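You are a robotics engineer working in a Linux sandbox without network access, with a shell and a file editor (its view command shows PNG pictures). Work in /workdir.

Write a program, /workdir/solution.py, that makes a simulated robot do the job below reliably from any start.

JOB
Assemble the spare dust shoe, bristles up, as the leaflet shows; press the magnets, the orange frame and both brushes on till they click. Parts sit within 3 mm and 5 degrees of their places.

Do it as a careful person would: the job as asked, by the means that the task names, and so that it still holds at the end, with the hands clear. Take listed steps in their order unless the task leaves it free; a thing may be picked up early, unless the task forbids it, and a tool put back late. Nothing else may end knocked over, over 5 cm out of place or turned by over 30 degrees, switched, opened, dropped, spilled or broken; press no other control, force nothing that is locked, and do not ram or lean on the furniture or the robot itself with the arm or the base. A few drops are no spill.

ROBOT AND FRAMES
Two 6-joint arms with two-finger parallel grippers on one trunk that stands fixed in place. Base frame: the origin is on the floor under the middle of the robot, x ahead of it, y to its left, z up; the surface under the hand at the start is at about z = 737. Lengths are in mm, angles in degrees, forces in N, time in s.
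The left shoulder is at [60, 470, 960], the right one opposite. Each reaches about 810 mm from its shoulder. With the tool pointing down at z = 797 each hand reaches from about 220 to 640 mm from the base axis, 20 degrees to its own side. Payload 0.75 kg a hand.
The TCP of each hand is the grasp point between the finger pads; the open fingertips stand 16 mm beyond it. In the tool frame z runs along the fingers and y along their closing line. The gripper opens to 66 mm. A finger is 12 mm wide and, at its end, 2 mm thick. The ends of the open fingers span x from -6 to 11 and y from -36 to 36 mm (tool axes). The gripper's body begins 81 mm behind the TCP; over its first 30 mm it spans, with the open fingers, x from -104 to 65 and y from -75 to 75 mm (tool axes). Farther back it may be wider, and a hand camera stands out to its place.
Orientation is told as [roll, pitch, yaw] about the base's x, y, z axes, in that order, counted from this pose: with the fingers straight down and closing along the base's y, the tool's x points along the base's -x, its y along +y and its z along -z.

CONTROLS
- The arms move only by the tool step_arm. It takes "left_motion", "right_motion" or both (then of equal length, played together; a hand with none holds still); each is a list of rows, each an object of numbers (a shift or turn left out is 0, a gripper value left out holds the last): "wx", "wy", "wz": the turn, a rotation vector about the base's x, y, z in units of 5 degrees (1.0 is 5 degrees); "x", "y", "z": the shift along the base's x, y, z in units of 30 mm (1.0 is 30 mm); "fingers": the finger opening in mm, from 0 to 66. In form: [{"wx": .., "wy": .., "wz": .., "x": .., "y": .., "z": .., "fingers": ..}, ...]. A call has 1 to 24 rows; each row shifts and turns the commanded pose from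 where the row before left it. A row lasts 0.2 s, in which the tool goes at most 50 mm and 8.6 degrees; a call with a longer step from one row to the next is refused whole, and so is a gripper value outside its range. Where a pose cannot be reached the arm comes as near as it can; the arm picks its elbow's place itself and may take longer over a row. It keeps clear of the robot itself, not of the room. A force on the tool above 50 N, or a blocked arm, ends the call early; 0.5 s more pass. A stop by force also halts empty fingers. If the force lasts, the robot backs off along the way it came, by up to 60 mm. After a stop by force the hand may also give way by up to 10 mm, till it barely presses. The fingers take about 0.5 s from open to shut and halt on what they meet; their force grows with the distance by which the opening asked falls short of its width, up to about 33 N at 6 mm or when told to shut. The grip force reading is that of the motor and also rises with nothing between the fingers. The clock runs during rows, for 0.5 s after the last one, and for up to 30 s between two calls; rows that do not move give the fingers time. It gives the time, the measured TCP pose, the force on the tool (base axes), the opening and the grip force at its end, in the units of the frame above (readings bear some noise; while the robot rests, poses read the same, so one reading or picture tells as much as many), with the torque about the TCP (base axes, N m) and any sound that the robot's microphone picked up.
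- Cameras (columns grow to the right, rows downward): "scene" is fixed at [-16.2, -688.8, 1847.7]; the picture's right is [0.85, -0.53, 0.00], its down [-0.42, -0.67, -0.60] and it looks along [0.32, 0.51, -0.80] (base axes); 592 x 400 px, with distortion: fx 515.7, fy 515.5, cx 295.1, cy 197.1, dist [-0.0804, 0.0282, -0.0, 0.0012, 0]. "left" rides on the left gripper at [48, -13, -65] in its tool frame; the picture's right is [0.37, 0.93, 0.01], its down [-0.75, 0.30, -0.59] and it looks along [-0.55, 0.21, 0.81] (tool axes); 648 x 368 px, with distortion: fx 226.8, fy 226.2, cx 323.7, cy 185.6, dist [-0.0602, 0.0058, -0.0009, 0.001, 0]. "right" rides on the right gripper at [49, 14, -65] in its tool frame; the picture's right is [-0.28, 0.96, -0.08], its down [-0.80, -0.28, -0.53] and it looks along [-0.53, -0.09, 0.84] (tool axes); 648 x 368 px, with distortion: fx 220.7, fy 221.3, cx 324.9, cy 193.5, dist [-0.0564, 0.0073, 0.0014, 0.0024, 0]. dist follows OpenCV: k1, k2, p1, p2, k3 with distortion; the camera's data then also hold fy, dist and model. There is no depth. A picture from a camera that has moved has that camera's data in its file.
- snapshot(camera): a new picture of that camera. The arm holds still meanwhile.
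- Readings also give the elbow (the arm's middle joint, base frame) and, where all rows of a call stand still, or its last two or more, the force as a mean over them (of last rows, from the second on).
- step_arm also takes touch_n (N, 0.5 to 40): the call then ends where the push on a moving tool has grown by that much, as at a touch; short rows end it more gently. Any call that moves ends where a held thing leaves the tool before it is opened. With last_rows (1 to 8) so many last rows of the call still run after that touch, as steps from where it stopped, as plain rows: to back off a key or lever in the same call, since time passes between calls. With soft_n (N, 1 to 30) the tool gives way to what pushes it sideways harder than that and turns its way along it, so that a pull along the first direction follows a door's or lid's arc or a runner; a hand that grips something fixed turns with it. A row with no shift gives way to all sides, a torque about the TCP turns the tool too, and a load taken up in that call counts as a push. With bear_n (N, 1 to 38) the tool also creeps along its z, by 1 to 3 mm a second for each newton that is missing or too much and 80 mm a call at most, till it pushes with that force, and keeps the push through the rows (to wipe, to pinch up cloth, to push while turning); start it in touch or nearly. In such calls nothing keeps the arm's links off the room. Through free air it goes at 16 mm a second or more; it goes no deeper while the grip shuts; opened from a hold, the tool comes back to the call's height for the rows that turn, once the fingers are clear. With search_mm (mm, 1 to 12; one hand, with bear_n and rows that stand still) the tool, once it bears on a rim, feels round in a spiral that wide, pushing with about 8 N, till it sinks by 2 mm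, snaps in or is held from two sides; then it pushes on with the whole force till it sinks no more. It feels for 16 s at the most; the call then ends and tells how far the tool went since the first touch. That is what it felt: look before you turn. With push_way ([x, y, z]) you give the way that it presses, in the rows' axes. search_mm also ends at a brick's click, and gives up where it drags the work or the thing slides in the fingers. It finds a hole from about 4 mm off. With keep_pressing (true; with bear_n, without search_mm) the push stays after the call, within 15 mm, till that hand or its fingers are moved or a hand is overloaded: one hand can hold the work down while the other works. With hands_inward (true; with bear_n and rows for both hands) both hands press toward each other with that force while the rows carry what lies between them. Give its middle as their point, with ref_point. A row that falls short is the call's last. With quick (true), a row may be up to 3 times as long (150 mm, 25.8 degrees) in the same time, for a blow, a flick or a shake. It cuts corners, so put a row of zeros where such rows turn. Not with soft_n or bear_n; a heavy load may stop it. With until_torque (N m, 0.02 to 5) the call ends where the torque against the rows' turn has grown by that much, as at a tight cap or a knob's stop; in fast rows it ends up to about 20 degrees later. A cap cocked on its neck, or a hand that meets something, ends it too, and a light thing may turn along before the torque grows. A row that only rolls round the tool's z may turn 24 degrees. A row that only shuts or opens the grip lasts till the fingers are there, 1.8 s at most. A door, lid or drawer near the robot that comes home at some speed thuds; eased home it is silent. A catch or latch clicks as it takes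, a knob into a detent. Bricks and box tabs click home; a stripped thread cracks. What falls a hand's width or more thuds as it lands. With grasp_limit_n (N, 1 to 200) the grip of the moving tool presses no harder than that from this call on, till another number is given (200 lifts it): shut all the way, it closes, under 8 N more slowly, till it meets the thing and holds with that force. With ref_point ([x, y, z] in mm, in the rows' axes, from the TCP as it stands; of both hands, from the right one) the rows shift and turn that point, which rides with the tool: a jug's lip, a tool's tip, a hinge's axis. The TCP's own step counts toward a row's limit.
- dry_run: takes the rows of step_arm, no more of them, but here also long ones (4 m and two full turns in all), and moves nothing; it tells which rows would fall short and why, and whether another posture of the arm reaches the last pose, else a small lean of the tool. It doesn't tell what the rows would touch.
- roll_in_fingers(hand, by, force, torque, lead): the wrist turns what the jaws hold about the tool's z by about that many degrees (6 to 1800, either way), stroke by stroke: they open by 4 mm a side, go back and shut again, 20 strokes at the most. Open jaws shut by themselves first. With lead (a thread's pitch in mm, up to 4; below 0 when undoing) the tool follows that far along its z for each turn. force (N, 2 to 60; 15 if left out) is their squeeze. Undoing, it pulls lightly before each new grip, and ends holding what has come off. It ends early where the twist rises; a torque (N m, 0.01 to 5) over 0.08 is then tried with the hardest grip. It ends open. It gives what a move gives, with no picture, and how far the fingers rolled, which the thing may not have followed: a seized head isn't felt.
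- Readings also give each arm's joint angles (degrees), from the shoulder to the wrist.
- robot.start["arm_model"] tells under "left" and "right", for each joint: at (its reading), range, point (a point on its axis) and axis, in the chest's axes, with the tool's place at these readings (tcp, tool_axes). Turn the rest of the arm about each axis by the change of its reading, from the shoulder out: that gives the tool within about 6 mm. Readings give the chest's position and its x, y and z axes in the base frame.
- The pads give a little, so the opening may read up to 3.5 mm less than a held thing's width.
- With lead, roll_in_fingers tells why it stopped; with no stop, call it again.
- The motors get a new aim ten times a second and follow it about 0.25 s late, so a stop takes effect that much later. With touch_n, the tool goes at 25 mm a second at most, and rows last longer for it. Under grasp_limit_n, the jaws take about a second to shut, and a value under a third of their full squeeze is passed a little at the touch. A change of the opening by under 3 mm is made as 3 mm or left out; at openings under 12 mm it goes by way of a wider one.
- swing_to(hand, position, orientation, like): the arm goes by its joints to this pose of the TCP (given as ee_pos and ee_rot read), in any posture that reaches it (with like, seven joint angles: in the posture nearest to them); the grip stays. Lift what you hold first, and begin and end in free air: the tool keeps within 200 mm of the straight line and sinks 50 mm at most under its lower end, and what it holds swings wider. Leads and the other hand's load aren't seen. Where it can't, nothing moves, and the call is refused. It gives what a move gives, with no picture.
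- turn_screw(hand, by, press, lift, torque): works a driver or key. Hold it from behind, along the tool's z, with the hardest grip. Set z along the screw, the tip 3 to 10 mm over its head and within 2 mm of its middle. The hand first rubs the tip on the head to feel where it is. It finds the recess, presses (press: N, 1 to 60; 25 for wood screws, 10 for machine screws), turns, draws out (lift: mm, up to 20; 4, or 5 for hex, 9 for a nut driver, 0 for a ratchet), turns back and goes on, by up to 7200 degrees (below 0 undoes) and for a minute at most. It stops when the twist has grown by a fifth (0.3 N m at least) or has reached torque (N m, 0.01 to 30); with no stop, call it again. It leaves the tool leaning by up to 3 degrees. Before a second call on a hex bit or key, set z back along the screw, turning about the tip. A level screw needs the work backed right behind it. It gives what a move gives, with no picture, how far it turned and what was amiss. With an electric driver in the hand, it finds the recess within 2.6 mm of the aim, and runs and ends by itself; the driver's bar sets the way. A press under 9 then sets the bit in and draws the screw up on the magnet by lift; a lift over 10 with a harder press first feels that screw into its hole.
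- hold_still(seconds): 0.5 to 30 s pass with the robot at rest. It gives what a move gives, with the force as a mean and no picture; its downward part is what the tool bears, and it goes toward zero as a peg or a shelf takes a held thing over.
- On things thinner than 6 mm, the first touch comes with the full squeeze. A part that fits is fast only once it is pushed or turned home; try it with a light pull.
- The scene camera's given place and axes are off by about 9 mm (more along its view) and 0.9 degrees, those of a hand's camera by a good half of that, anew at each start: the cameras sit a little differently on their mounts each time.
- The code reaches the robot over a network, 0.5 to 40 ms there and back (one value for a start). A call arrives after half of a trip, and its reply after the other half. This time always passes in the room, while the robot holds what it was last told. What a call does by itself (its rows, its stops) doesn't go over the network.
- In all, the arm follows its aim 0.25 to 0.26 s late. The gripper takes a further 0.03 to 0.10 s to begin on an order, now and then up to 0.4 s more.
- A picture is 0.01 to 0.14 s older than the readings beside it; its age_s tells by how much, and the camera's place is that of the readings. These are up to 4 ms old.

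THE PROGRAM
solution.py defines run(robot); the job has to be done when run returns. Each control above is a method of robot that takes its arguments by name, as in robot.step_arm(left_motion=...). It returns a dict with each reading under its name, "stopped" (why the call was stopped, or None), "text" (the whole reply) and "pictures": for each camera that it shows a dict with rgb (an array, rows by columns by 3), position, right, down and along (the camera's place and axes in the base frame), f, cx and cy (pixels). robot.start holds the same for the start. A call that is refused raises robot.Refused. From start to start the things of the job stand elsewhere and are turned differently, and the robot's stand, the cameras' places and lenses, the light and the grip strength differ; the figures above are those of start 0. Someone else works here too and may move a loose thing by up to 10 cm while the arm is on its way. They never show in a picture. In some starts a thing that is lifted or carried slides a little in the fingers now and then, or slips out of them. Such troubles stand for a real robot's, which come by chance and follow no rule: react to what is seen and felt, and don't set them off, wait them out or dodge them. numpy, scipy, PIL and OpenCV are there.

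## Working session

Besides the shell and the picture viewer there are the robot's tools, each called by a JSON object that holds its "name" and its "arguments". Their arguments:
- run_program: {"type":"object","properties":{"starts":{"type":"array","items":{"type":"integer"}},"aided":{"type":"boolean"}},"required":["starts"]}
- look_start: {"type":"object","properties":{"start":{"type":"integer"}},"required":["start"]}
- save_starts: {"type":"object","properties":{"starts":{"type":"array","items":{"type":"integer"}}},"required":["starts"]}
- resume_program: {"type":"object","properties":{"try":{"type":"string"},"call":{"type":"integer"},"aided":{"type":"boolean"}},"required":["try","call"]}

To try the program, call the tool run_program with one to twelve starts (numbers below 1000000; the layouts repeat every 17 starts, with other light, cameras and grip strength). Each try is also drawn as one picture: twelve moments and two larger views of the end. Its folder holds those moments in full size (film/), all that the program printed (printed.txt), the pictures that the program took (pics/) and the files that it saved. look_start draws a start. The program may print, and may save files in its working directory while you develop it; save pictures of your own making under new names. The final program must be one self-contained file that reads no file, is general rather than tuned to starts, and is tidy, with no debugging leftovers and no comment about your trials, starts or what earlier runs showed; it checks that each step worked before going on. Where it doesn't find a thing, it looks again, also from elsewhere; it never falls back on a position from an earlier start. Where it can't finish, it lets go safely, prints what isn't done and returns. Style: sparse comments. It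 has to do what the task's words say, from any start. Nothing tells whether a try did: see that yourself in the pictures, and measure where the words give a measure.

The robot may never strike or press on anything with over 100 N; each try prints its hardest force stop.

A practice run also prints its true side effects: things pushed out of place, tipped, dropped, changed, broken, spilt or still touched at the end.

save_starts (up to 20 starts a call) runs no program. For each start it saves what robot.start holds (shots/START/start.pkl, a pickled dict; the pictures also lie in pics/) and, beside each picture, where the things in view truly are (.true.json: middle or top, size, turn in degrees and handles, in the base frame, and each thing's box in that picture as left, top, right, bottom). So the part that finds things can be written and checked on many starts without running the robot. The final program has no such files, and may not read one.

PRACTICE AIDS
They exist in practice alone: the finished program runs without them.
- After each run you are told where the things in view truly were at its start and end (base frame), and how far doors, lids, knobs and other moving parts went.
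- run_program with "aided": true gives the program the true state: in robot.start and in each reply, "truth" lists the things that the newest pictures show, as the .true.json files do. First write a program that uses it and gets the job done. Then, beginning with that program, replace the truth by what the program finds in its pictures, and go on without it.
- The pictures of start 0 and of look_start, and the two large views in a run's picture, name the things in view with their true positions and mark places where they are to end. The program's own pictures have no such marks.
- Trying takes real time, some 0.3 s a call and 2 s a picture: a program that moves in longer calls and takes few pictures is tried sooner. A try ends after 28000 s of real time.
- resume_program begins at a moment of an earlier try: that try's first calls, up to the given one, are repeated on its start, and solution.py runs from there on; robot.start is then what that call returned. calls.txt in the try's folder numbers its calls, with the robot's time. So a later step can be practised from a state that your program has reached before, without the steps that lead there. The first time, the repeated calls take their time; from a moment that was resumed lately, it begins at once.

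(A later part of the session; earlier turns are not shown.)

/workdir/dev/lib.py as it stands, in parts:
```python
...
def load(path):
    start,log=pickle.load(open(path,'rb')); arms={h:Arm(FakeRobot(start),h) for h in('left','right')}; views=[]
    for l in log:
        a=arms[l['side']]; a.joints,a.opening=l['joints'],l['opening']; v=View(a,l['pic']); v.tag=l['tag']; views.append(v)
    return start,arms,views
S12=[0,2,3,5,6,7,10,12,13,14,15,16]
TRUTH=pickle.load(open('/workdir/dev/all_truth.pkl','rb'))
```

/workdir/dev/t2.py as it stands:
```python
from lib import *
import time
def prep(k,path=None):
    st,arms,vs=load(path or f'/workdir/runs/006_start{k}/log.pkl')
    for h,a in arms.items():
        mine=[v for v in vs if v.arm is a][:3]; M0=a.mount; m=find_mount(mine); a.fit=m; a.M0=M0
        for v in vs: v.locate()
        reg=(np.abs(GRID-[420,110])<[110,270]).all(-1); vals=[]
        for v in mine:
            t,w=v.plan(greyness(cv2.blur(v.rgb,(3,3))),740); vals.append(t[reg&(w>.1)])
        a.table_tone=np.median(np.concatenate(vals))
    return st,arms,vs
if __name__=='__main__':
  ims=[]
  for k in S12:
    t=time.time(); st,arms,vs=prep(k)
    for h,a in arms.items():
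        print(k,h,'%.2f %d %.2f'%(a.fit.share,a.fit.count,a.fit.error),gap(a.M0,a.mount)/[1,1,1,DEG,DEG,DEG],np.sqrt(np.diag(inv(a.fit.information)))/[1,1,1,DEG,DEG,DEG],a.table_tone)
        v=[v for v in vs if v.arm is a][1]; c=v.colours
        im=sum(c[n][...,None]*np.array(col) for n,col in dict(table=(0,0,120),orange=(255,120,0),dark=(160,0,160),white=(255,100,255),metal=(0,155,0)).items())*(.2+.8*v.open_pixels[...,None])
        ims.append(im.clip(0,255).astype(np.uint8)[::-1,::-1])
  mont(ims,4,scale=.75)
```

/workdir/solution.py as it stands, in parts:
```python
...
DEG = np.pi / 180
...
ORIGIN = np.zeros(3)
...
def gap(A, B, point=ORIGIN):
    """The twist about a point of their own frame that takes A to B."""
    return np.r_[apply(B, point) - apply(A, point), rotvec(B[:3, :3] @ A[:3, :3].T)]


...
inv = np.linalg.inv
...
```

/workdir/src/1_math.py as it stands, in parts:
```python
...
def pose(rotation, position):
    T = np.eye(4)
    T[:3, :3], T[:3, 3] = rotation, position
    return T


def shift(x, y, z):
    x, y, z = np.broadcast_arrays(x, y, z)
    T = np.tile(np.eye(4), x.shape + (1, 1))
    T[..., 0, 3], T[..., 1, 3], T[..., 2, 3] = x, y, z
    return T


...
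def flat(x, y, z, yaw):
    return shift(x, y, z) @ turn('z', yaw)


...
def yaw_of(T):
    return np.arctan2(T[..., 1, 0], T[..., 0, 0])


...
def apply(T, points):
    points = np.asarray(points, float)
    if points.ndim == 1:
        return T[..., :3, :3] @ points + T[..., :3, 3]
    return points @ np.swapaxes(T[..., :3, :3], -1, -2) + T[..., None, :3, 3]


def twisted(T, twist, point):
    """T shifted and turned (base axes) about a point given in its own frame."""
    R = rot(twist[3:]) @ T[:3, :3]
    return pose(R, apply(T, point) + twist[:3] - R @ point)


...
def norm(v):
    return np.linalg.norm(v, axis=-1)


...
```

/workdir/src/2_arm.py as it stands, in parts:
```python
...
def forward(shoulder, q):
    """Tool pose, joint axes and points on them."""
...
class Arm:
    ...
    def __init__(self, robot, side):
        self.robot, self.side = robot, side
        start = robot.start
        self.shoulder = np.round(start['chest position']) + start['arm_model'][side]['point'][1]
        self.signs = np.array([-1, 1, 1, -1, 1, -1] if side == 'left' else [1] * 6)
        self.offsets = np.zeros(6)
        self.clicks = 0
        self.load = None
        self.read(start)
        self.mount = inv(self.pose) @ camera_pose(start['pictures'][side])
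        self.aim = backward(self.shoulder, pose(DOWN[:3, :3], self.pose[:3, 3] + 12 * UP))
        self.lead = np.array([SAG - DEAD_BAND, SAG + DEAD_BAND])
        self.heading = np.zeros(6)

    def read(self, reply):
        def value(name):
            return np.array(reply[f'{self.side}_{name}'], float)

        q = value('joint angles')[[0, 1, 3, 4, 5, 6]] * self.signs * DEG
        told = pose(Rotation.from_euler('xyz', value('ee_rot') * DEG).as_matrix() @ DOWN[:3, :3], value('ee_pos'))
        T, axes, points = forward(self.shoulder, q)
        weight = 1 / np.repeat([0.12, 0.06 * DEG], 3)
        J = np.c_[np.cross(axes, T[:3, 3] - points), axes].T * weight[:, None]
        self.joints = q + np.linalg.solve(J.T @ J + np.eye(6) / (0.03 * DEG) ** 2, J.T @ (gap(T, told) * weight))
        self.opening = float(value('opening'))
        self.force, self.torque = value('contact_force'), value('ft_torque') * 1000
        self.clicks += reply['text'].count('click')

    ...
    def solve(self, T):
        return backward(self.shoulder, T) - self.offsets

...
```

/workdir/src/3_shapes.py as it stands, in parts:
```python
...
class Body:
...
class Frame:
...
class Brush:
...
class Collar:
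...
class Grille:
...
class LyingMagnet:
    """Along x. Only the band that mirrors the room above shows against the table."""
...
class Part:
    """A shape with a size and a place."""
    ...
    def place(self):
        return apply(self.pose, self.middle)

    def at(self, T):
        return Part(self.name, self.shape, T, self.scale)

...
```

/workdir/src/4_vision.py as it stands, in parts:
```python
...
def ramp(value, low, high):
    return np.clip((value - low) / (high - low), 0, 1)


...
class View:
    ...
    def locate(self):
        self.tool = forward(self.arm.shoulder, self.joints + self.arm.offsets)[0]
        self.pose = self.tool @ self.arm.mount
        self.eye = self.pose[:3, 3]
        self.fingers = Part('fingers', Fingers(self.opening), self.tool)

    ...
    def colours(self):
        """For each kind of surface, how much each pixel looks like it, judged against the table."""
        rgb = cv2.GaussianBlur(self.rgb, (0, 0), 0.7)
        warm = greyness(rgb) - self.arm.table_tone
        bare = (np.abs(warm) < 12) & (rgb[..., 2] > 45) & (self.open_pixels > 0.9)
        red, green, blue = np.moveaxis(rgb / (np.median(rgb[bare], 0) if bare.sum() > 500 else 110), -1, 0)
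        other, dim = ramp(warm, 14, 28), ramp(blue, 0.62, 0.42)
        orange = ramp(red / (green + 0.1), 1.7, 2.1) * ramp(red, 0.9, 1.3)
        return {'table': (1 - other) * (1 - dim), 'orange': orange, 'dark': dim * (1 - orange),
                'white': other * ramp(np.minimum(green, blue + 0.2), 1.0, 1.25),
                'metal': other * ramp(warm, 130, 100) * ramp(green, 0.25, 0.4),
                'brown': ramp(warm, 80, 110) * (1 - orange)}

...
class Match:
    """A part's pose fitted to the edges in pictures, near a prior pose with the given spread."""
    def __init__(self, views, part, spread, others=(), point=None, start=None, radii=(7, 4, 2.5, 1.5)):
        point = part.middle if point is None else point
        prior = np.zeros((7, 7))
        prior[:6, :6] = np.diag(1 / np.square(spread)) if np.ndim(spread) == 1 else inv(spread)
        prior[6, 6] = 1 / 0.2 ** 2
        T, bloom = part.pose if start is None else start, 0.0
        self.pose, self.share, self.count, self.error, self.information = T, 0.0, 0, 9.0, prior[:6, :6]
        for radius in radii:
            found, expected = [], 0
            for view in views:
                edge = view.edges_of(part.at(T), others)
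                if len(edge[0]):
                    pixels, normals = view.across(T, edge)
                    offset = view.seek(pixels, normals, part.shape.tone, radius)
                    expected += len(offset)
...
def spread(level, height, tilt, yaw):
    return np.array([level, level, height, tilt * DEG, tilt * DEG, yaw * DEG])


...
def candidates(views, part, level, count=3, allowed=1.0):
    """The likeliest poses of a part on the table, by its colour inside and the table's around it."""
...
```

View /tmp/a.png

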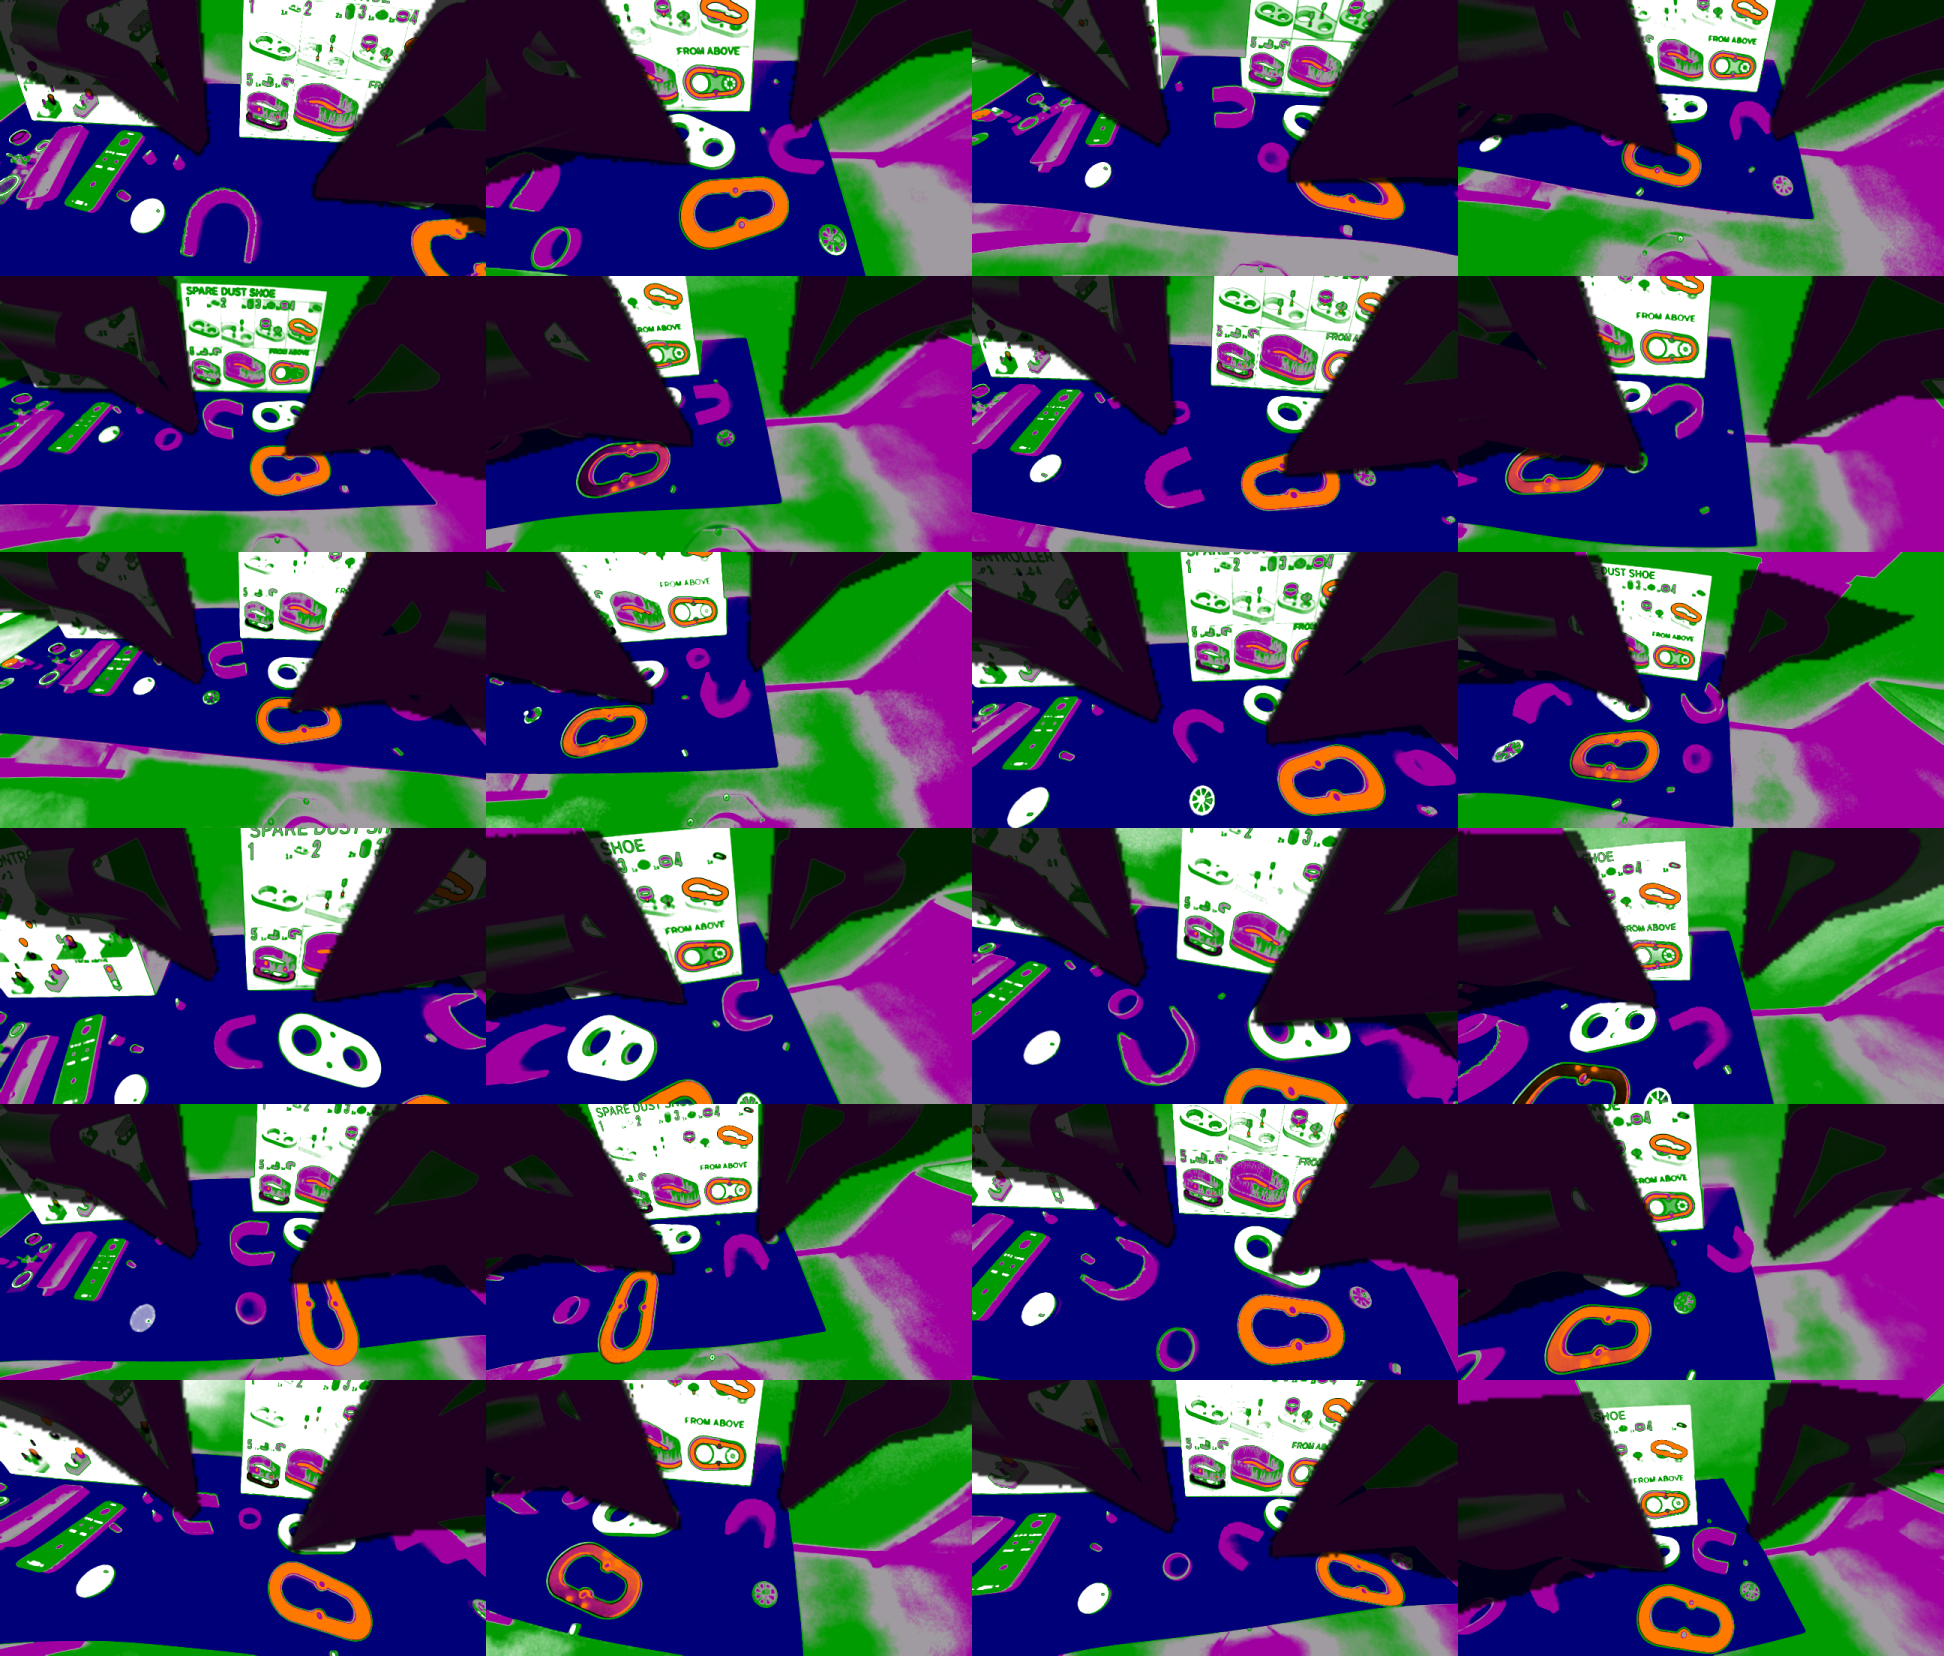

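```bash
cd /workdir && python3 - <<'E'
p='src/4_vision.py'; s=open(p).read()
s=s.replace("""        other, dim = ramp(warm, 14, 28), ramp(blue, 0.62, 0.42)
        orange = ramp(red / (green + 0.1), 1.7, 2.1) * ramp(red, 0.9, 1.3)
""","""        other, dim = np.maximum(ramp(warm, 14, 28), ramp(red, 1.55, 1.8)), ramp(blue, 0.62, 0.42)
        orange = ramp(warm, 80, 120) * ramp(red, 1.15, 1.45)
""")
s+='''def sighting(view, part, level):
    """The body or the frame in one picture, while the camera's place is still uncertain."""
    matches = []
    for _, T in candidates([view], part, level, 2):
        for yaw in (0, np.pi):
            guess = part.at(twisted(T, np.r_[0, 0, 0, 0, 0, yaw], part.middle))
            matches.append(Match([view], guess, spread(20, 20, 5, 15), radii=(10, 10, 7, 7, 4, 4, 2.5, 1.5)))
    return max((match for match in matches if match.share > 0.75 and match.count > 90),
               key=lambda match: match.count, default=None)


def calibrate(mounts, sightings, level):
    """Fits the joints' offsets, the cameras' mounts, the table's level and the kit's scale to all sightings."""
    arms = list(mounts)
    names = sorted({part.name for _, part, _ in sightings})
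    floor = np.diag(np.square(spread(0.35, 0.35, 0.12, 0.12)))
    latest = {part.name: match.pose for _, part, match in sightings}
    x = np.r_[np.zeros(24), level, 0.97, [v for name in names for v in (*latest[name][:2, 3], yaw_of(latest[name]))]]

    def misses(x, used):
        priors = [[(x[24] - level) / 20, (x[25] - 0.97) / 0.05]]
        for arm, values in zip(arms, x[:24].reshape(2, 12)):
            mount, root = mounts[arm]
            arm.offsets, arm.mount = values[:6] * DEG, twisted(mount, np.linalg.solve(root, values[6:]), ORIGIN)
            priors += [values[:6] / 1.5, values[6:] / 0.7]
        rows = []
        for view, part, match, seen, root in used:
            camera = forward(view.arm.shoulder, view.joints + view.arm.offsets)[0] @ view.arm.mount
            px, py, yaw = x[26:].reshape(-1, 3)[names.index(part.name)]
            measured = camera @ pose(seen[:3, :3], seen[:3, 3] * x[25] / part.scale)
            rows.append(root @ gap(flat(px, py, x[24], yaw), measured, part.shape.middle * x[25]))
        return np.array(rows), np.concatenate(priors)

    used = [(view, part, match, inv(match.camera) @ match.pose,
             np.linalg.cholesky(inv(inv(match.information) + floor)).T) for view, part, match in sightings]
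    while True:
        fit = least_squares(lambda x: np.append(*misses(x, used)), x, loss='soft_l1', f_scale=2, x_scale='jac', max_nfev=40)
        x = fit.x
        errors = norm(misses(x, used)[0])
        if errors.max() < 8 or len(used) < 5:
            return x[24], x[25], errors, fit
        used.pop(errors.argmax())


'''
s=s.replace("        self.pose, self.share, self.count, self.error, self.information = T,","        self.camera = views[0].pose\n        self.pose, self.share, self.count, self.error, self.information = T,")
open(p,'w').write(s)
E
cat > dev/t3.py <<'E'
from t2 import *
def cal(k,path=None):
    st,arms,vs=prep(k,path); t=time.time()
    P=[Part('body',Body(),scale=.97),Part('frame',Frame(),scale=.97)]
    S=[(v,p,m) for v in vs for p in P for m in [sighting(v,p,740)] if m]
    t1=time.time()
    z,s,err,fit=calibrate({a:(a.mount,np.linalg.cholesky(a.fit.information).T) for a in arms.values()},S,740)
    tb=[t for t in TRUTH[k] if t['name']=='dust shoe body'][0]
    sd=np.sqrt(np.diag(inv(fit.jac.T@fit.jac)))
    print(k,' '.join(''.join(p.name[0] for w,p,m in S if w is v) or '-' for v in vs),'z %.1f (%.0f) +-%.1f len %.1f (%.0f)'%(z,tb['foot_top_z'][0],sd[24],s*183,tb['size'][0]),'err',np.round(err,1),'t %.1f %.1f'%(t1-t,time.time()-t1))
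    print('   ',np.round(fit.x[:6],1),np.round(fit.x[12:18],1),'sd',np.round(sd[:6],1),'body',np.round(apply(flat(*fit.x[26:28],0,fit.x[28]),[39.5*s,0,0])[:2]-tb['centre'][:2],1),'share min %.2f'%min(m.share for _,_,m in S))
    for v in vs: v.locate()
    return st,arms,vs,z,s
if __name__=='__main__':
    for k in S12:
        st,arms,vs,z,s=cal(k)
        pickle.dump((z,s,{h:(a.offsets,a.mount,a.table_tone) for h,a in arms.items()}),open(f'cal_{k}.pkl','wb'))
E
cd dev && python3 t3.py
```

```text
0 - - - bf bf bf bf b bf bf z 738.4 (737) +-1.3 len 180.0 (181) err [1.2 1.9 3.4 2.1 1.2 1.6 1.  1.2 0.8 0.9 2.4 1.9 1.3] t 7.9 0.7
    [-1.8  0.4 -0.2  3.1 -2.3 -1.1] [ 0.3  0.3 -0.3 -3.   2.1 -4.3] sd [0.1 0.2 0.3 0.2 0.2 0.2] body [-0.9 -6.9] share min 0.98
2 b - b bf bf b f b bf bf z 736.9 (736) +-1.1 len 182.1 (182) err [0.9 1.7 1.6 2.1 1.8 0.9 1.  1.6 1.6 1.8 0.8 1.2 0.9] t 7.7 0.5
    [ 0.   0.  -0.3 -0.9 -0.5 -2.6] [-0.9 -0.3  0.4  1.1  0.3 -2.9] sd [0.1 0.2 0.2 0.1 0.1 0.1] body [ 1.6 -3.2] share min 0.94
3 bf bf b bf bf - f b bf bf z 740.6 (740) +-1.2 len 178.6 (179) err [0.6 1.3 1.5 1.1 2.  1.2 2.1 2.4 2.2 1.7 2.8 1.3 2.7 1.4 1.1] t 8.6 1.0
    [-1.3  0.   0.1  1.7 -2.6 -1.3] [-1.1  0.1  0.2  0.9  1.   1.5] sd [0.1 0.2 0.2 0.1 0.2 0.1] body [ 2.8 -5.1] share min 0.92
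5 bf bf b b f - - b bf bf z 740.8 (739) +-1.3 len 170.0 (170) err [0.9 1.4 1.3 1.1 1.2 1.6 1.6 0.9 2.  1.2 0.9 1.2] t 8.7 0.9
    [-0.9  0.1 -0.6  2.9  2.1  0.6] [-0.3 -0.5  0.3  1.6  0.8  5.9] sd [0.1 0.2 0.2 0.1 0.2 0.1] body [-4.   1.7] share min 0.92
6 bf bf b bf bf b f b bf bf z 743.0 (742) +-1.1 len 174.8 (175) err [1.4 2.7 1.9 1.2 3.4 1.3 2.2 1.8 2.5 1.7 1.7 1.9 1.8 1.2 1.1 1.1] t 9.1 1.0
    [-0.7 -0.3  0.5  4.2  1.1  0.9] [-1.1 -0.3  0.1  4.8 -0.5 -1. ] sd [0.1 0.2 0.2 0.1 0.2 0.1] body [-2.3  8.7] share min 0.96
7 b f b bf bf bf bf b bf bf z 731.4 (730) +-1.1 len 180.8 (181) err [1.2 0.7 1.7 0.8 2.  1.5 2.3 1.7 1.8 1.7 1.7 2.7 0.9 2.8 1.3 1.3] t 8.5 0.6
    [-0.2  0.1 -0.3  1.5  1.6 -0.5] [ 0.4 -0.   0.  -0.1 -0.4  0.3] sd [0.1 0.2 0.2 0.1 0.2 0.1] body [-1.6  2.8] share min 0.97
10 bf b - bf bf f b - bf bf z 735.1 (736) +-1.2 len 169.5 (170) err [1.  1.4 2.2 1.3 1.4 1.3 1.6 1.5 1.2 0.9 1.5 1.2 2.1] t 8.0 0.7
    [-0.8  0.2 -0.2 -0.2 -1.8 -6.4] [-1.7 -0.6  1.   2.2  1.1 -1.8] sd [0.1 0.1 0.2 0.1 0.2 0.1] body [ 1.9 -4.3] share min 0.95
12 - b - b bf f bf - bf bf z 746.2 (746) +-1.6 len 180.8 (181) err [2.5 1.2 1.8 2.  1.5 1.7 1.7 2.  0.8 1.5 1.2] t 8.1 0.6
    [ 0.2 -0.2 -0.2 -1.2 -1.1 -2.6] [ 0.6 -0.1  0.2 -2.3 -1.3  1.8] sd [0.1 0.2 0.3 0.1 0.2 0.2] body [ 3.6 -1.9] share min 0.89
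13 b f b f bf b f b bf bf z 748.4 (748) +-1.1 len 180.3 (180) err [1.  1.2 2.5 3.2 1.4 2.2 1.6 1.1 1.5 1.5 1.4 0.9 1.5] t 8.3 0.6
    [ 0.5 -0.1  0.2 -0.6  2.3  0.6] [ 0.2 -0.7  1.  -0.   0.3 -1.1] sd [0.1 0.2 0.2 0.1 0.2 0.1] body [-5.1  1.4] share min 0.98
14 b bf b bf bf - f b bf bf z 745.0 (744) +-1.1 len 181.1 (181) err [1.  1.4 1.7 1.9 1.3 1.9 1.5 1.1 1.5 1.1 1.9 1.9 1.2 2.3] t 8.0 0.7
    [ 1.6 -0.2 -0.3 -4.1  1.6 -0.4] [-0.3 -1.   1.1  1.7 -0.6 -2.2] sd [0.1 0.2 0.2 0.1 0.2 0.1] body [-0.8 -0.6] share min 0.92
15 - f b bf bf - bf b bf bf z 751.1 (749) +-1.2 len 172.4 (172) err [1.3 0.8 1.3 2.4 1.3 1.4 2.2 1.  1.  1.5 1.8 0.7 1.4] t 7.6 0.6
    [ 0.2 -0.1 -0.4 -1.3  1.1  0.8] [ 0.7 -0.5  0.5 -2.3  0.7 -0.6] sd [0.1 0.2 0.2 0.1 0.2 0.1] body [-2.4 -2.6] share min 0.93
16 b f b bf bf bf f b b bf z 737.8 (737) +-1.2 len 169.5 (170) err [1.3 2.1 1.5 2.  1.2 1.  1.3 1.1 1.4 0.9 1.  1.4 1.3 1.4] t 7.2 0.7
    [ 1.3 -0.1 -0.1 -1.7  0.6  0.2] [ 2.1 -0.1  0.3 -3.9 -3.2  2.4] sd [0.1 0.2 0.2 0.1 0.2 0.1] body [4.8 4.3] share min 0.95
```

```bash
cd /workdir/dev && cat > t4.py <<'E'
from t2 import *
import os
for k in S12:
    st,arms,vs=prep(k)
    P=[Part('dust shoe body',Body(),scale=.97),Part('brush frame',Frame(),scale=.97)]
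    if os.path.exists(f'/tmp/S{k}.pkl'): S=pickle.load(open(f'/tmp/S{k}.pkl','rb'))
    else:
        S=[(v.arm.side,v.joints,i,inv(m.camera)@m.pose,m.information,m.pose) for v in vs for i,p in enumerate(P) for m in [sighting(v,p,740)] if m]; pickle.dump(S,open(f'/tmp/S{k}.pkl','wb'))
    T=[[t for t in TRUTH[k] if t['name']==p.name][0] for p in P]
    floor=np.diag(np.square(spread(.35,.35,.12,.12)))
    for h,a in arms.items():
        U=[s for s in S if s[0]==h]; root=np.linalg.cholesky(a.fit.information).T
        def f(x):
            M=twisted(a.mount,np.linalg.solve(root,x[6:12]),ORIGIN); r=[x[:6]/3,x[6:12]/.7,[(x[15]*183-T[0]['size'][0])/.4],x[16:]/.3]
            for _,q,i,seen,inf,_ in U:
                m=forward(a.shoulder+x[12:15],q+x[:6]*DEG)[0]@M@pose(seen[:3,:3],seen[:3,3]*x[15]/.97); t=T[i]; d=x[16+3*i:]
                r.append(np.linalg.cholesky(inv(inv(inf)+floor)).T@gap(flat(t['centre'][0]+d[0],t['centre'][1]+d[1],t['foot_top_z'][0],(t['yaw']+d[2])*DEG)@shift(-39.5*x[15],0,0),m,P[i].shape.middle*x[15]))
            return np.concatenate(r)
        r=least_squares(f,np.r_[np.zeros(15),.97,np.zeros(6)],x_scale='jac'); sd=np.sqrt(np.diag(inv(r.jac.T@r.jac)))
        print(k,h[0],np.round(r.x[:6],1),'base',np.round(r.x[12:15],1),'sd',np.round(sd[12:15],1),'cost %.1f n %d'%(2*r.cost,len(U)*6),st['chest position'],a.shoulder)
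E
python3 t4.py
```

```text
0 l [-0.8 -0.3  0.8  2.9 -2.5 -0.5] base [-6.7 -2.4 -1. ] sd [2.6 2.1 2.3] cost 14.4 n 24 [0.1, -0.2, 959.9] [ 60. 470. 960.]
0 r [ 0.5 -0.   0.  -3.1  2.  -4.4] base [ 3.   5.8 -1.3] sd [1.1 1.3 1.3] cost 21.8 n 54 [0.1, -0.2, 959.9] [  60. -470.  960.]
2 l [ 0.2  0.  -0.4 -0.9 -0.4 -2.7] base [-3.5  1.9 -1.6] sd [1.5 1.4 1.4] cost 19.4 n 36 [-0.1, 0.1, 960.0] [ 60. 470. 960.]
2 r [-0.5 -0.2  0.3  1.1  0.3 -2.8] base [ 0.8 -0.2 -0.1] sd [1.4 1.7 1.6] cost 16.5 n 42 [-0.1, 0.1, 960.0] [  60. -470.  960.]
3 l [-0.6 -0.   0.2  1.8 -2.5 -1.3] base [-7.4 -0.8 -1. ] sd [1.1 1.4 1.4] cost 31.2 n 54 [-0.1, 0.1, 960.0] [ 60. 470. 960.]
3 r [-0.5 -0.2  0.5  0.8  1.   1.5] base [ 3.4  0.3 -0.2] sd [1.7 1.7 1.9] cost 22.9 n 36 [-0.1, 0.1, 960.0] [  60. -470.  960.]
5 l [-1.3  0.1 -0.7  2.9  2.2  0.6] base [ 6.2  1.2 -2.4] sd [1.1 1.5 1.5] cost 17.2 n 42 [-0.0, -0.1, 960.0] [ 60. 470. 960.]
5 r [-0.5 -0.2  0.2  1.5  0.6  6. ] base [ 2.  -0.7  0.5] sd [1.7 1.7 2.3] cost 13.3 n 30 [-0.0, -0.1, 960.0] [  60. -470.  960.]
6 l [-1.2 -0.3  0.3  4.2  1.3  0.8] base [ 4.6 -3.7 -2.9] sd [1.1 1.5 1.3] cost 43.0 n 54 [0.1, -0.0, 960.0] [ 60. 470. 960.]
6 r [-1.3  0.  -0.1  4.8 -0.7 -0.9] base [-0.9 -8.1  1.8] sd [1.9 1.7 1.8] cost 14.6 n 42 [0.1, -0.0, 960.0] [  60. -470.  960.]
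7 l [-0.6  0.2 -0.3  1.5  1.6 -0.5] base [ 4.4  0.5 -1.1] sd [1.3 1.2 1.3] cost 17.5 n 42 [-0.0, -0.0, 960.0] [ 60. 470. 960.]
7 r [ 0.1 -0.1  0.  -0.1 -0.3  0.3] base [-1.9 -0.3 -1.9] sd [1.4 1.4 1.5] cost 34.8 n 54 [-0.0, -0.0, 960.0] [  60. -470.  960.]
10 l [-0.1  0.1 -0.5 -0.2 -1.5 -6.5] base [-6.5  1.  -0.9] sd [1.3 1.  1.5] cost 22.5 n 42 [-0.0, 0.1, 960.0] [ 60. 470. 960.]
10 r [-0.8 -0.5  1.   2.2  0.9 -1.8] base [ 6.7 -0.9  3. ] sd [1.6 1.2 1.9] cost 20.3 n 36 [-0.0, 0.1, 960.0] [  60. -470.  960.]
12 l [ 0.3 -0.4 -0.2 -1.2 -1.  -2.5] base [-3.9  0.9 -1.7] sd [2.1 1.5 2.3] cost 15.5 n 24 [0.0, 0.1, 960.0] [ 60. 470. 960.]
12 r [ 0.6 -0.1  0.5 -2.3 -1.5  1.8] base [-3.2  2.4  1.4] sd [1.7 1.3 1.9] cost 20.1 n 42 [0.0, 0.1, 960.0] [  60. -470.  960.]
13 l [-0.3  0.  -0.1 -0.7  2.4  0.5] base [11.   5.4 -1.1] sd [1.3 1.2 1.6] cost 23.1 n 36 [0.1, 0.1, 959.9] [ 60. 470. 960.]
13 r [-0.2 -0.3  0.5 -0.   0.3 -0.9] base [0.9 0.3 0.1] sd [1.4 1.4 1.6] cost 14.5 n 42 [0.1, 0.1, 959.9] [  60. -470.  960.]
14 l [ 1.  -0.1 -0.5 -4.1  1.8 -0.5] base [ 4.2  5.7 -2.1] sd [1.2 1.2 1.3] cost 19.0 n 48 [-0.1, -0.0, 960.0] [ 60. 470. 960.]
14 r [-0.6 -0.2  0.3  1.7 -0.7 -2.1] base [-3.7 -0.8  1.1] sd [1.8 1.4 2. ] cost 17.3 n 36 [-0.1, -0.0, 960.0] [  60. -470.  960.]
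15 l [ 0.1 -0.3 -0.5 -1.3  1.3  0.8] base [ 3.2  3.4 -4. ] sd [1.4 1.3 1.6] cost 18.1 n 36 [0.0, 0.0, 959.8] [ 60. 470. 960.]
15 r [ 0.7 -0.2  0.3 -2.3  0.6 -0.6] base [ 2.1  2.1 -0.3] sd [1.7 1.4 1.6] cost 19.3 n 42 [0.0, 0.0, 959.8] [  60. -470.  960.]
16 l [ 0.3 -0.1 -0.2 -1.7  0.5  0.1] base [ 2.7  4.1 -0.4] sd [1.4 1.2 1.5] cost 18.1 n 42 [0.0, 0.1, 960.2] [ 60. 470. 960.]
16 r [ 1.3  0.   0.1 -3.9 -3.2  2.5] base [-12.3   1.4  -0.6] sd [1.3 1.6 2. ] cost 14.4 n 42 [0.0, 0.1, 960.2] [  60. -470.  960.]
```

```bash
cd /workdir && python3 - <<'E'
p='src/2_arm.py'; s=open(p).read()
s=s.replace("""        self.shoulder = np.round(start['chest position']) + start['arm_model'][side]['point'][1]
""","""        self.told_shoulder = np.round(start['chest position']) + start['arm_model'][side]['point'][1]
        self.shoulder = self.told_shoulder
""")
s=s.replace("T, axes, points = forward(self.shoulder, q)\n","T, axes, points = forward(self.told_shoulder, q)\n")
open(p,'w').write(s)
p='src/4_vision.py'; s=open(p).read()
a=s.index("def calibrate(")
s=s[:a]+'''def calibrate(mounts, sightings, level):
    """Fits both arms' errors, the table's level and the kit's scale to the sightings that agree."""
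    names = sorted({part.name for _, part, _ in sightings})
    latest = {part.name: match.pose for _, part, match in sightings}
    x = np.r_[level, 0.97, np.zeros(30), np.ravel([np.r_[latest[n][:2, 3], yaw_of(latest[n])] for n in names])]
    floor = np.diag(np.square(spread(0.35, 0.35, 0.12, 0.12)))
    used = [(view, part, inv(match.camera) @ match.pose, np.linalg.cholesky(inv(inv(match.information) + floor)).T)
            for view, part, match in sightings]

    def misses(x):
        rows, priors = [], [[(x[0] - level) / 20, (x[1] - 0.97) / 0.05]]
        for (arm, (mount, root)), values in zip(mounts.items(), x[2:32].reshape(2, 15)):
            arm.offsets, arm.shoulder = values[:6] * DEG, arm.told_shoulder + values[6:9]
            arm.mount = twisted(mount, np.linalg.solve(root, values[9:]), ORIGIN)
            priors.append(values / np.r_[0.8, 0.25, 0.5, 2.5, 2, 3, 5, 4, 1.2, np.full(6, 0.7)])
        for view, part, seen, root in used:
            camera = forward(view.arm.shoulder, view.joints + view.arm.offsets)[0] @ view.arm.mount
            px, py, yaw = x[32:].reshape(-1, 3)[names.index(part.name)]
            measured = camera @ pose(seen[:3, :3], seen[:3, 3] * x[1] / part.scale)
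            rows.append(root @ gap(flat(px, py, x[0], yaw), measured, part.shape.middle * x[1]))
        return np.array(rows), np.concatenate(priors)

    while True:
        x = least_squares(lambda x: np.append(*misses(x)), x, loss='soft_l1', f_scale=2, x_scale='jac', max_nfev=40).x
        errors = norm(misses(x)[0])
        if errors.max() < 7 or len(used) < 5:
            return x[0], x[1], [(view, part) for view, part, _, _ in used]
        used.pop(errors.argmax())


'''
open(p,'w').write(s)
E
cat > dev/t3.py <<'E'
from t2 import *
def cal(k,path=None):
    st,arms,vs=prep(k,path); t=time.time()
    P=[Part('body',Body(),scale=.97),Part('frame',Frame(),scale=.97)]
    S=[(v,p,m) for v in vs for p in P for m in [sighting(v,p,740)] if m]
    z,s,used=calibrate({a:(a.mount,np.linalg.cholesky(a.fit.information).T) for a in arms.values()},S,740)
    tb=[t for t in TRUTH[k] if t['name']=='dust shoe body'][0]
    print(k,len(S),len(used),'z %.1f (%.0f) len %.1f (%.0f)'%(z,tb['foot_top_z'][0],s*183,tb['size'][0]),[a.shoulder-a.told_shoulder for a in arms.values()])
    for v in vs: v.locate()
    return st,arms,vs,z,s
def calibrated(k):
    st,arms,vs=load(f'/workdir/runs/006_start{k}/log.pkl'); z,s,c=pickle.load(open(f'/workdir/dev/cal_{k}.pkl','rb'))
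    for h,a in arms.items(): a.offsets,a.mount,a.table_tone,a.shoulder=c[h]
    for v in vs: v.locate()
    return st,arms,vs,z,s
if __name__=='__main__':
    for k in S12:
        st,arms,vs,z,s=cal(k)
        pickle.dump((z,s,{h:(a.offsets,a.mount,a.table_tone,a.shoulder) for h,a in arms.items()}),open(f'cal_{k}.pkl','wb'))
E
cat > dev/t5.py <<'E'
from t3 import *
for k in S12:
    st,arms,vs,z,s=calibrated(k); out=[]
    for n,sh,c in(('dust shoe body',Body(),2),('brush frame',Frame(),2),('wide brush',Brush(45,1),3),('narrow brush',Brush(47,-1),3),('spindle collar',Collar(),2),('hose grille',Grille(),3),('magnet plug',LyingMagnet(),5)):
        p=Part(n,sh,scale=s); o=[]
        for sc,T in candidates(vs,p,z,c):
            d=min(norm(p.at(T).place[:2]-t['centre'][:2]) for t in TRUTH[k] if t['name']==n)
            m=Match(vs,p.at(T),spread(5,.5,.1,10 if sh.symmetry==1 else 40),radii=(4,4,2.5,2.5,1.5))
            o.append('%s%d/%d'%('*' if d<13 else '',sc*100,m.share*100))
        out.append(n.split()[-1][0].upper()+' '+' '.join(o))
    print(k,' | '.join(out),flush=True)
E
cd dev && python3 t3.py && time python3 t5.py
```

```text
0 13 13 z 738.7 (737) len 180.1 (181) [array([-2.  , -3.49, -0.11]), array([2.  , 3.49, 0.12])]
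2 13 13 z 736.8 (736) len 182.1 (182) [array([-1.14,  1.16, -0.31]), array([ 1.14, -1.16,  0.33])]
3 15 15 z 740.5 (740) len 178.6 (179) [array([-3.49, -0.6 , -0.23]), array([3.49, 0.6 , 0.23])]
5 12 12 z 740.3 (739) len 170.0 (170) [array([-1.71,  0.76, -0.61]), array([ 1.71, -0.76,  0.61])]
6 16 16 z 742.6 (742) len 174.8 (175) [array([-2.68,  1.65, -0.82]), array([ 2.68, -1.65,  0.81])]
7 16 16 z 731.5 (730) len 180.8 (181) [array([ 0.29, -0.14,  0.14]), array([-0.29,  0.14, -0.11])]
10 13 13 z 735.1 (736) len 169.5 (170) [array([-3.49,  1.09, -0.68]), array([ 3.49, -1.09,  0.7 ])]
12 11 11 z 745.4 (746) len 180.7 (181) [array([ 1.27, -1.09, -0.18]), array([-1.27,  1.09,  0.16])]
13 13 13 z 747.9 (748) len 180.4 (180) [array([ 1.16,  2.76, -0.21]), array([-1.16, -2.76,  0.18])]
14 14 14 z 744.2 (744) len 181.4 (181) [array([ 1.69,  3.29, -0.57]), array([-1.69, -3.29,  0.56])]
15 13 13 z 750.4 (749) len 172.4 (172) [array([ 1.59,  0.65, -0.63]), array([-1.59, -0.65,  0.59])]
16 14 14 z 737.7 (737) len 169.5 (170) [array([4.68, 1.15, 0.19]), array([-4.68, -1.15, -0.18])]
0 B *60/91 39/32 | F *71/94 38/14 | B *56/72 49/21 49/21 | B 55/8 49/21 *49/94 | C *46/46 46/6 | G *79/92 51/5 51/32 | P *73/85 *71/81 61/44 58/23 57/36
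2 B *59/98 43/39 | F *72/99 36/99 | B *53/98 45/42 44/23 | B *52/97 45/59 44/30 | C *54/80 40/22 | G 69/4 *68/95 55/12 | P *75/85 65/40 59/24 *58/70 54/25
3 B *59/98 45/38 | F *69/96 37/96 | B *54/89 45/19 39/90 | B *54/92 45/40 43/28 | C *54/84 35/15 | G 70/22 *63/76 54/35 | P *71/74 62/45 60/35 59/27 53/32
5 B *50/98 43/40 | F *74/97 36/8 | B 49/94 46/20 40/76 | B *56/87 44/34 43/27 | C *54/85 34/14 | G *78/83 56/19 53/29 | P *73/85 *68/88 62/33 57/26 57/35
6 B 61/98 46/40 | F *75/98 38/18 | B *53/96 46/34 40/37 | B 47/56 *44/50 43/12 | C *52/88 34/18 | G 62/95 57/24 53/40 | P *66/73 64/40 64/23 63/21 *61/68
7 B *60/98 42/40 | F *68/98 37/16 | B 45/44 *43/87 39/20 | B *57/96 45/27 42/33 | C *44/86 33/0 | G *83/92 61/12 49/14 | P *70/66 *62/76 61/32 60/36 58/41
10 B *61/98 44/38 | F *58/98 34/14 | B *48/91 45/23 36/18 | B *59/83 45/36 42/12 | C *60/59 45/23 | G *90/53 59/18 52/26 | P *87/85 *81/80 61/25 58/42 57/30
12 B *56/96 45/39 | F *73/98 38/98 | B *59/93 40/25 38/33 | B 50/43 *42/87 41/41 | C *52/81 32/7 | G *82/83 64/6 51/33 | P *78/71 63/24 62/54 60/30 59/36
13 B *55/99 42/41 | F *60/98 34/98 | B *55/96 39/30 38/35 | B 47/53 *47/94 44/91 | C *59/74 36/5 | G 83/25 *64/75 50/16 | P *76/91 *73/80 59/39 58/22 57/30
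14 B *56/96 43/38 | F *76/98 38/12 | B *61/90 41/28 40/23 | B 50/53 *46/95 43/44 | C *62/50 40/16 | G *79/60 53/31 50/13 | P *81/86 *76/40 58/27 57/35 57/41
15 B *58/97 43/41 | F *72/98 38/11 | B *53/96 43/30 41/93 | B 48/95 45/48 45/35 | C *56/82 34/5 | G *79/91 57/24 49/11 | P *84/91 60/30 *59/62 57/34 56/44
16 B *58/98 39/41 | F *66/99 36/10 | B *50/95 45/21 37/13 | B *54/98 44/33 41/22 | C *65/68 33/9 | G *83/96 59/19 50/18 | P *66/86 *64/81 57/41 55/26 54/33
real	1m1.610s
user	0m58.212s
sys	0m1.788s
```

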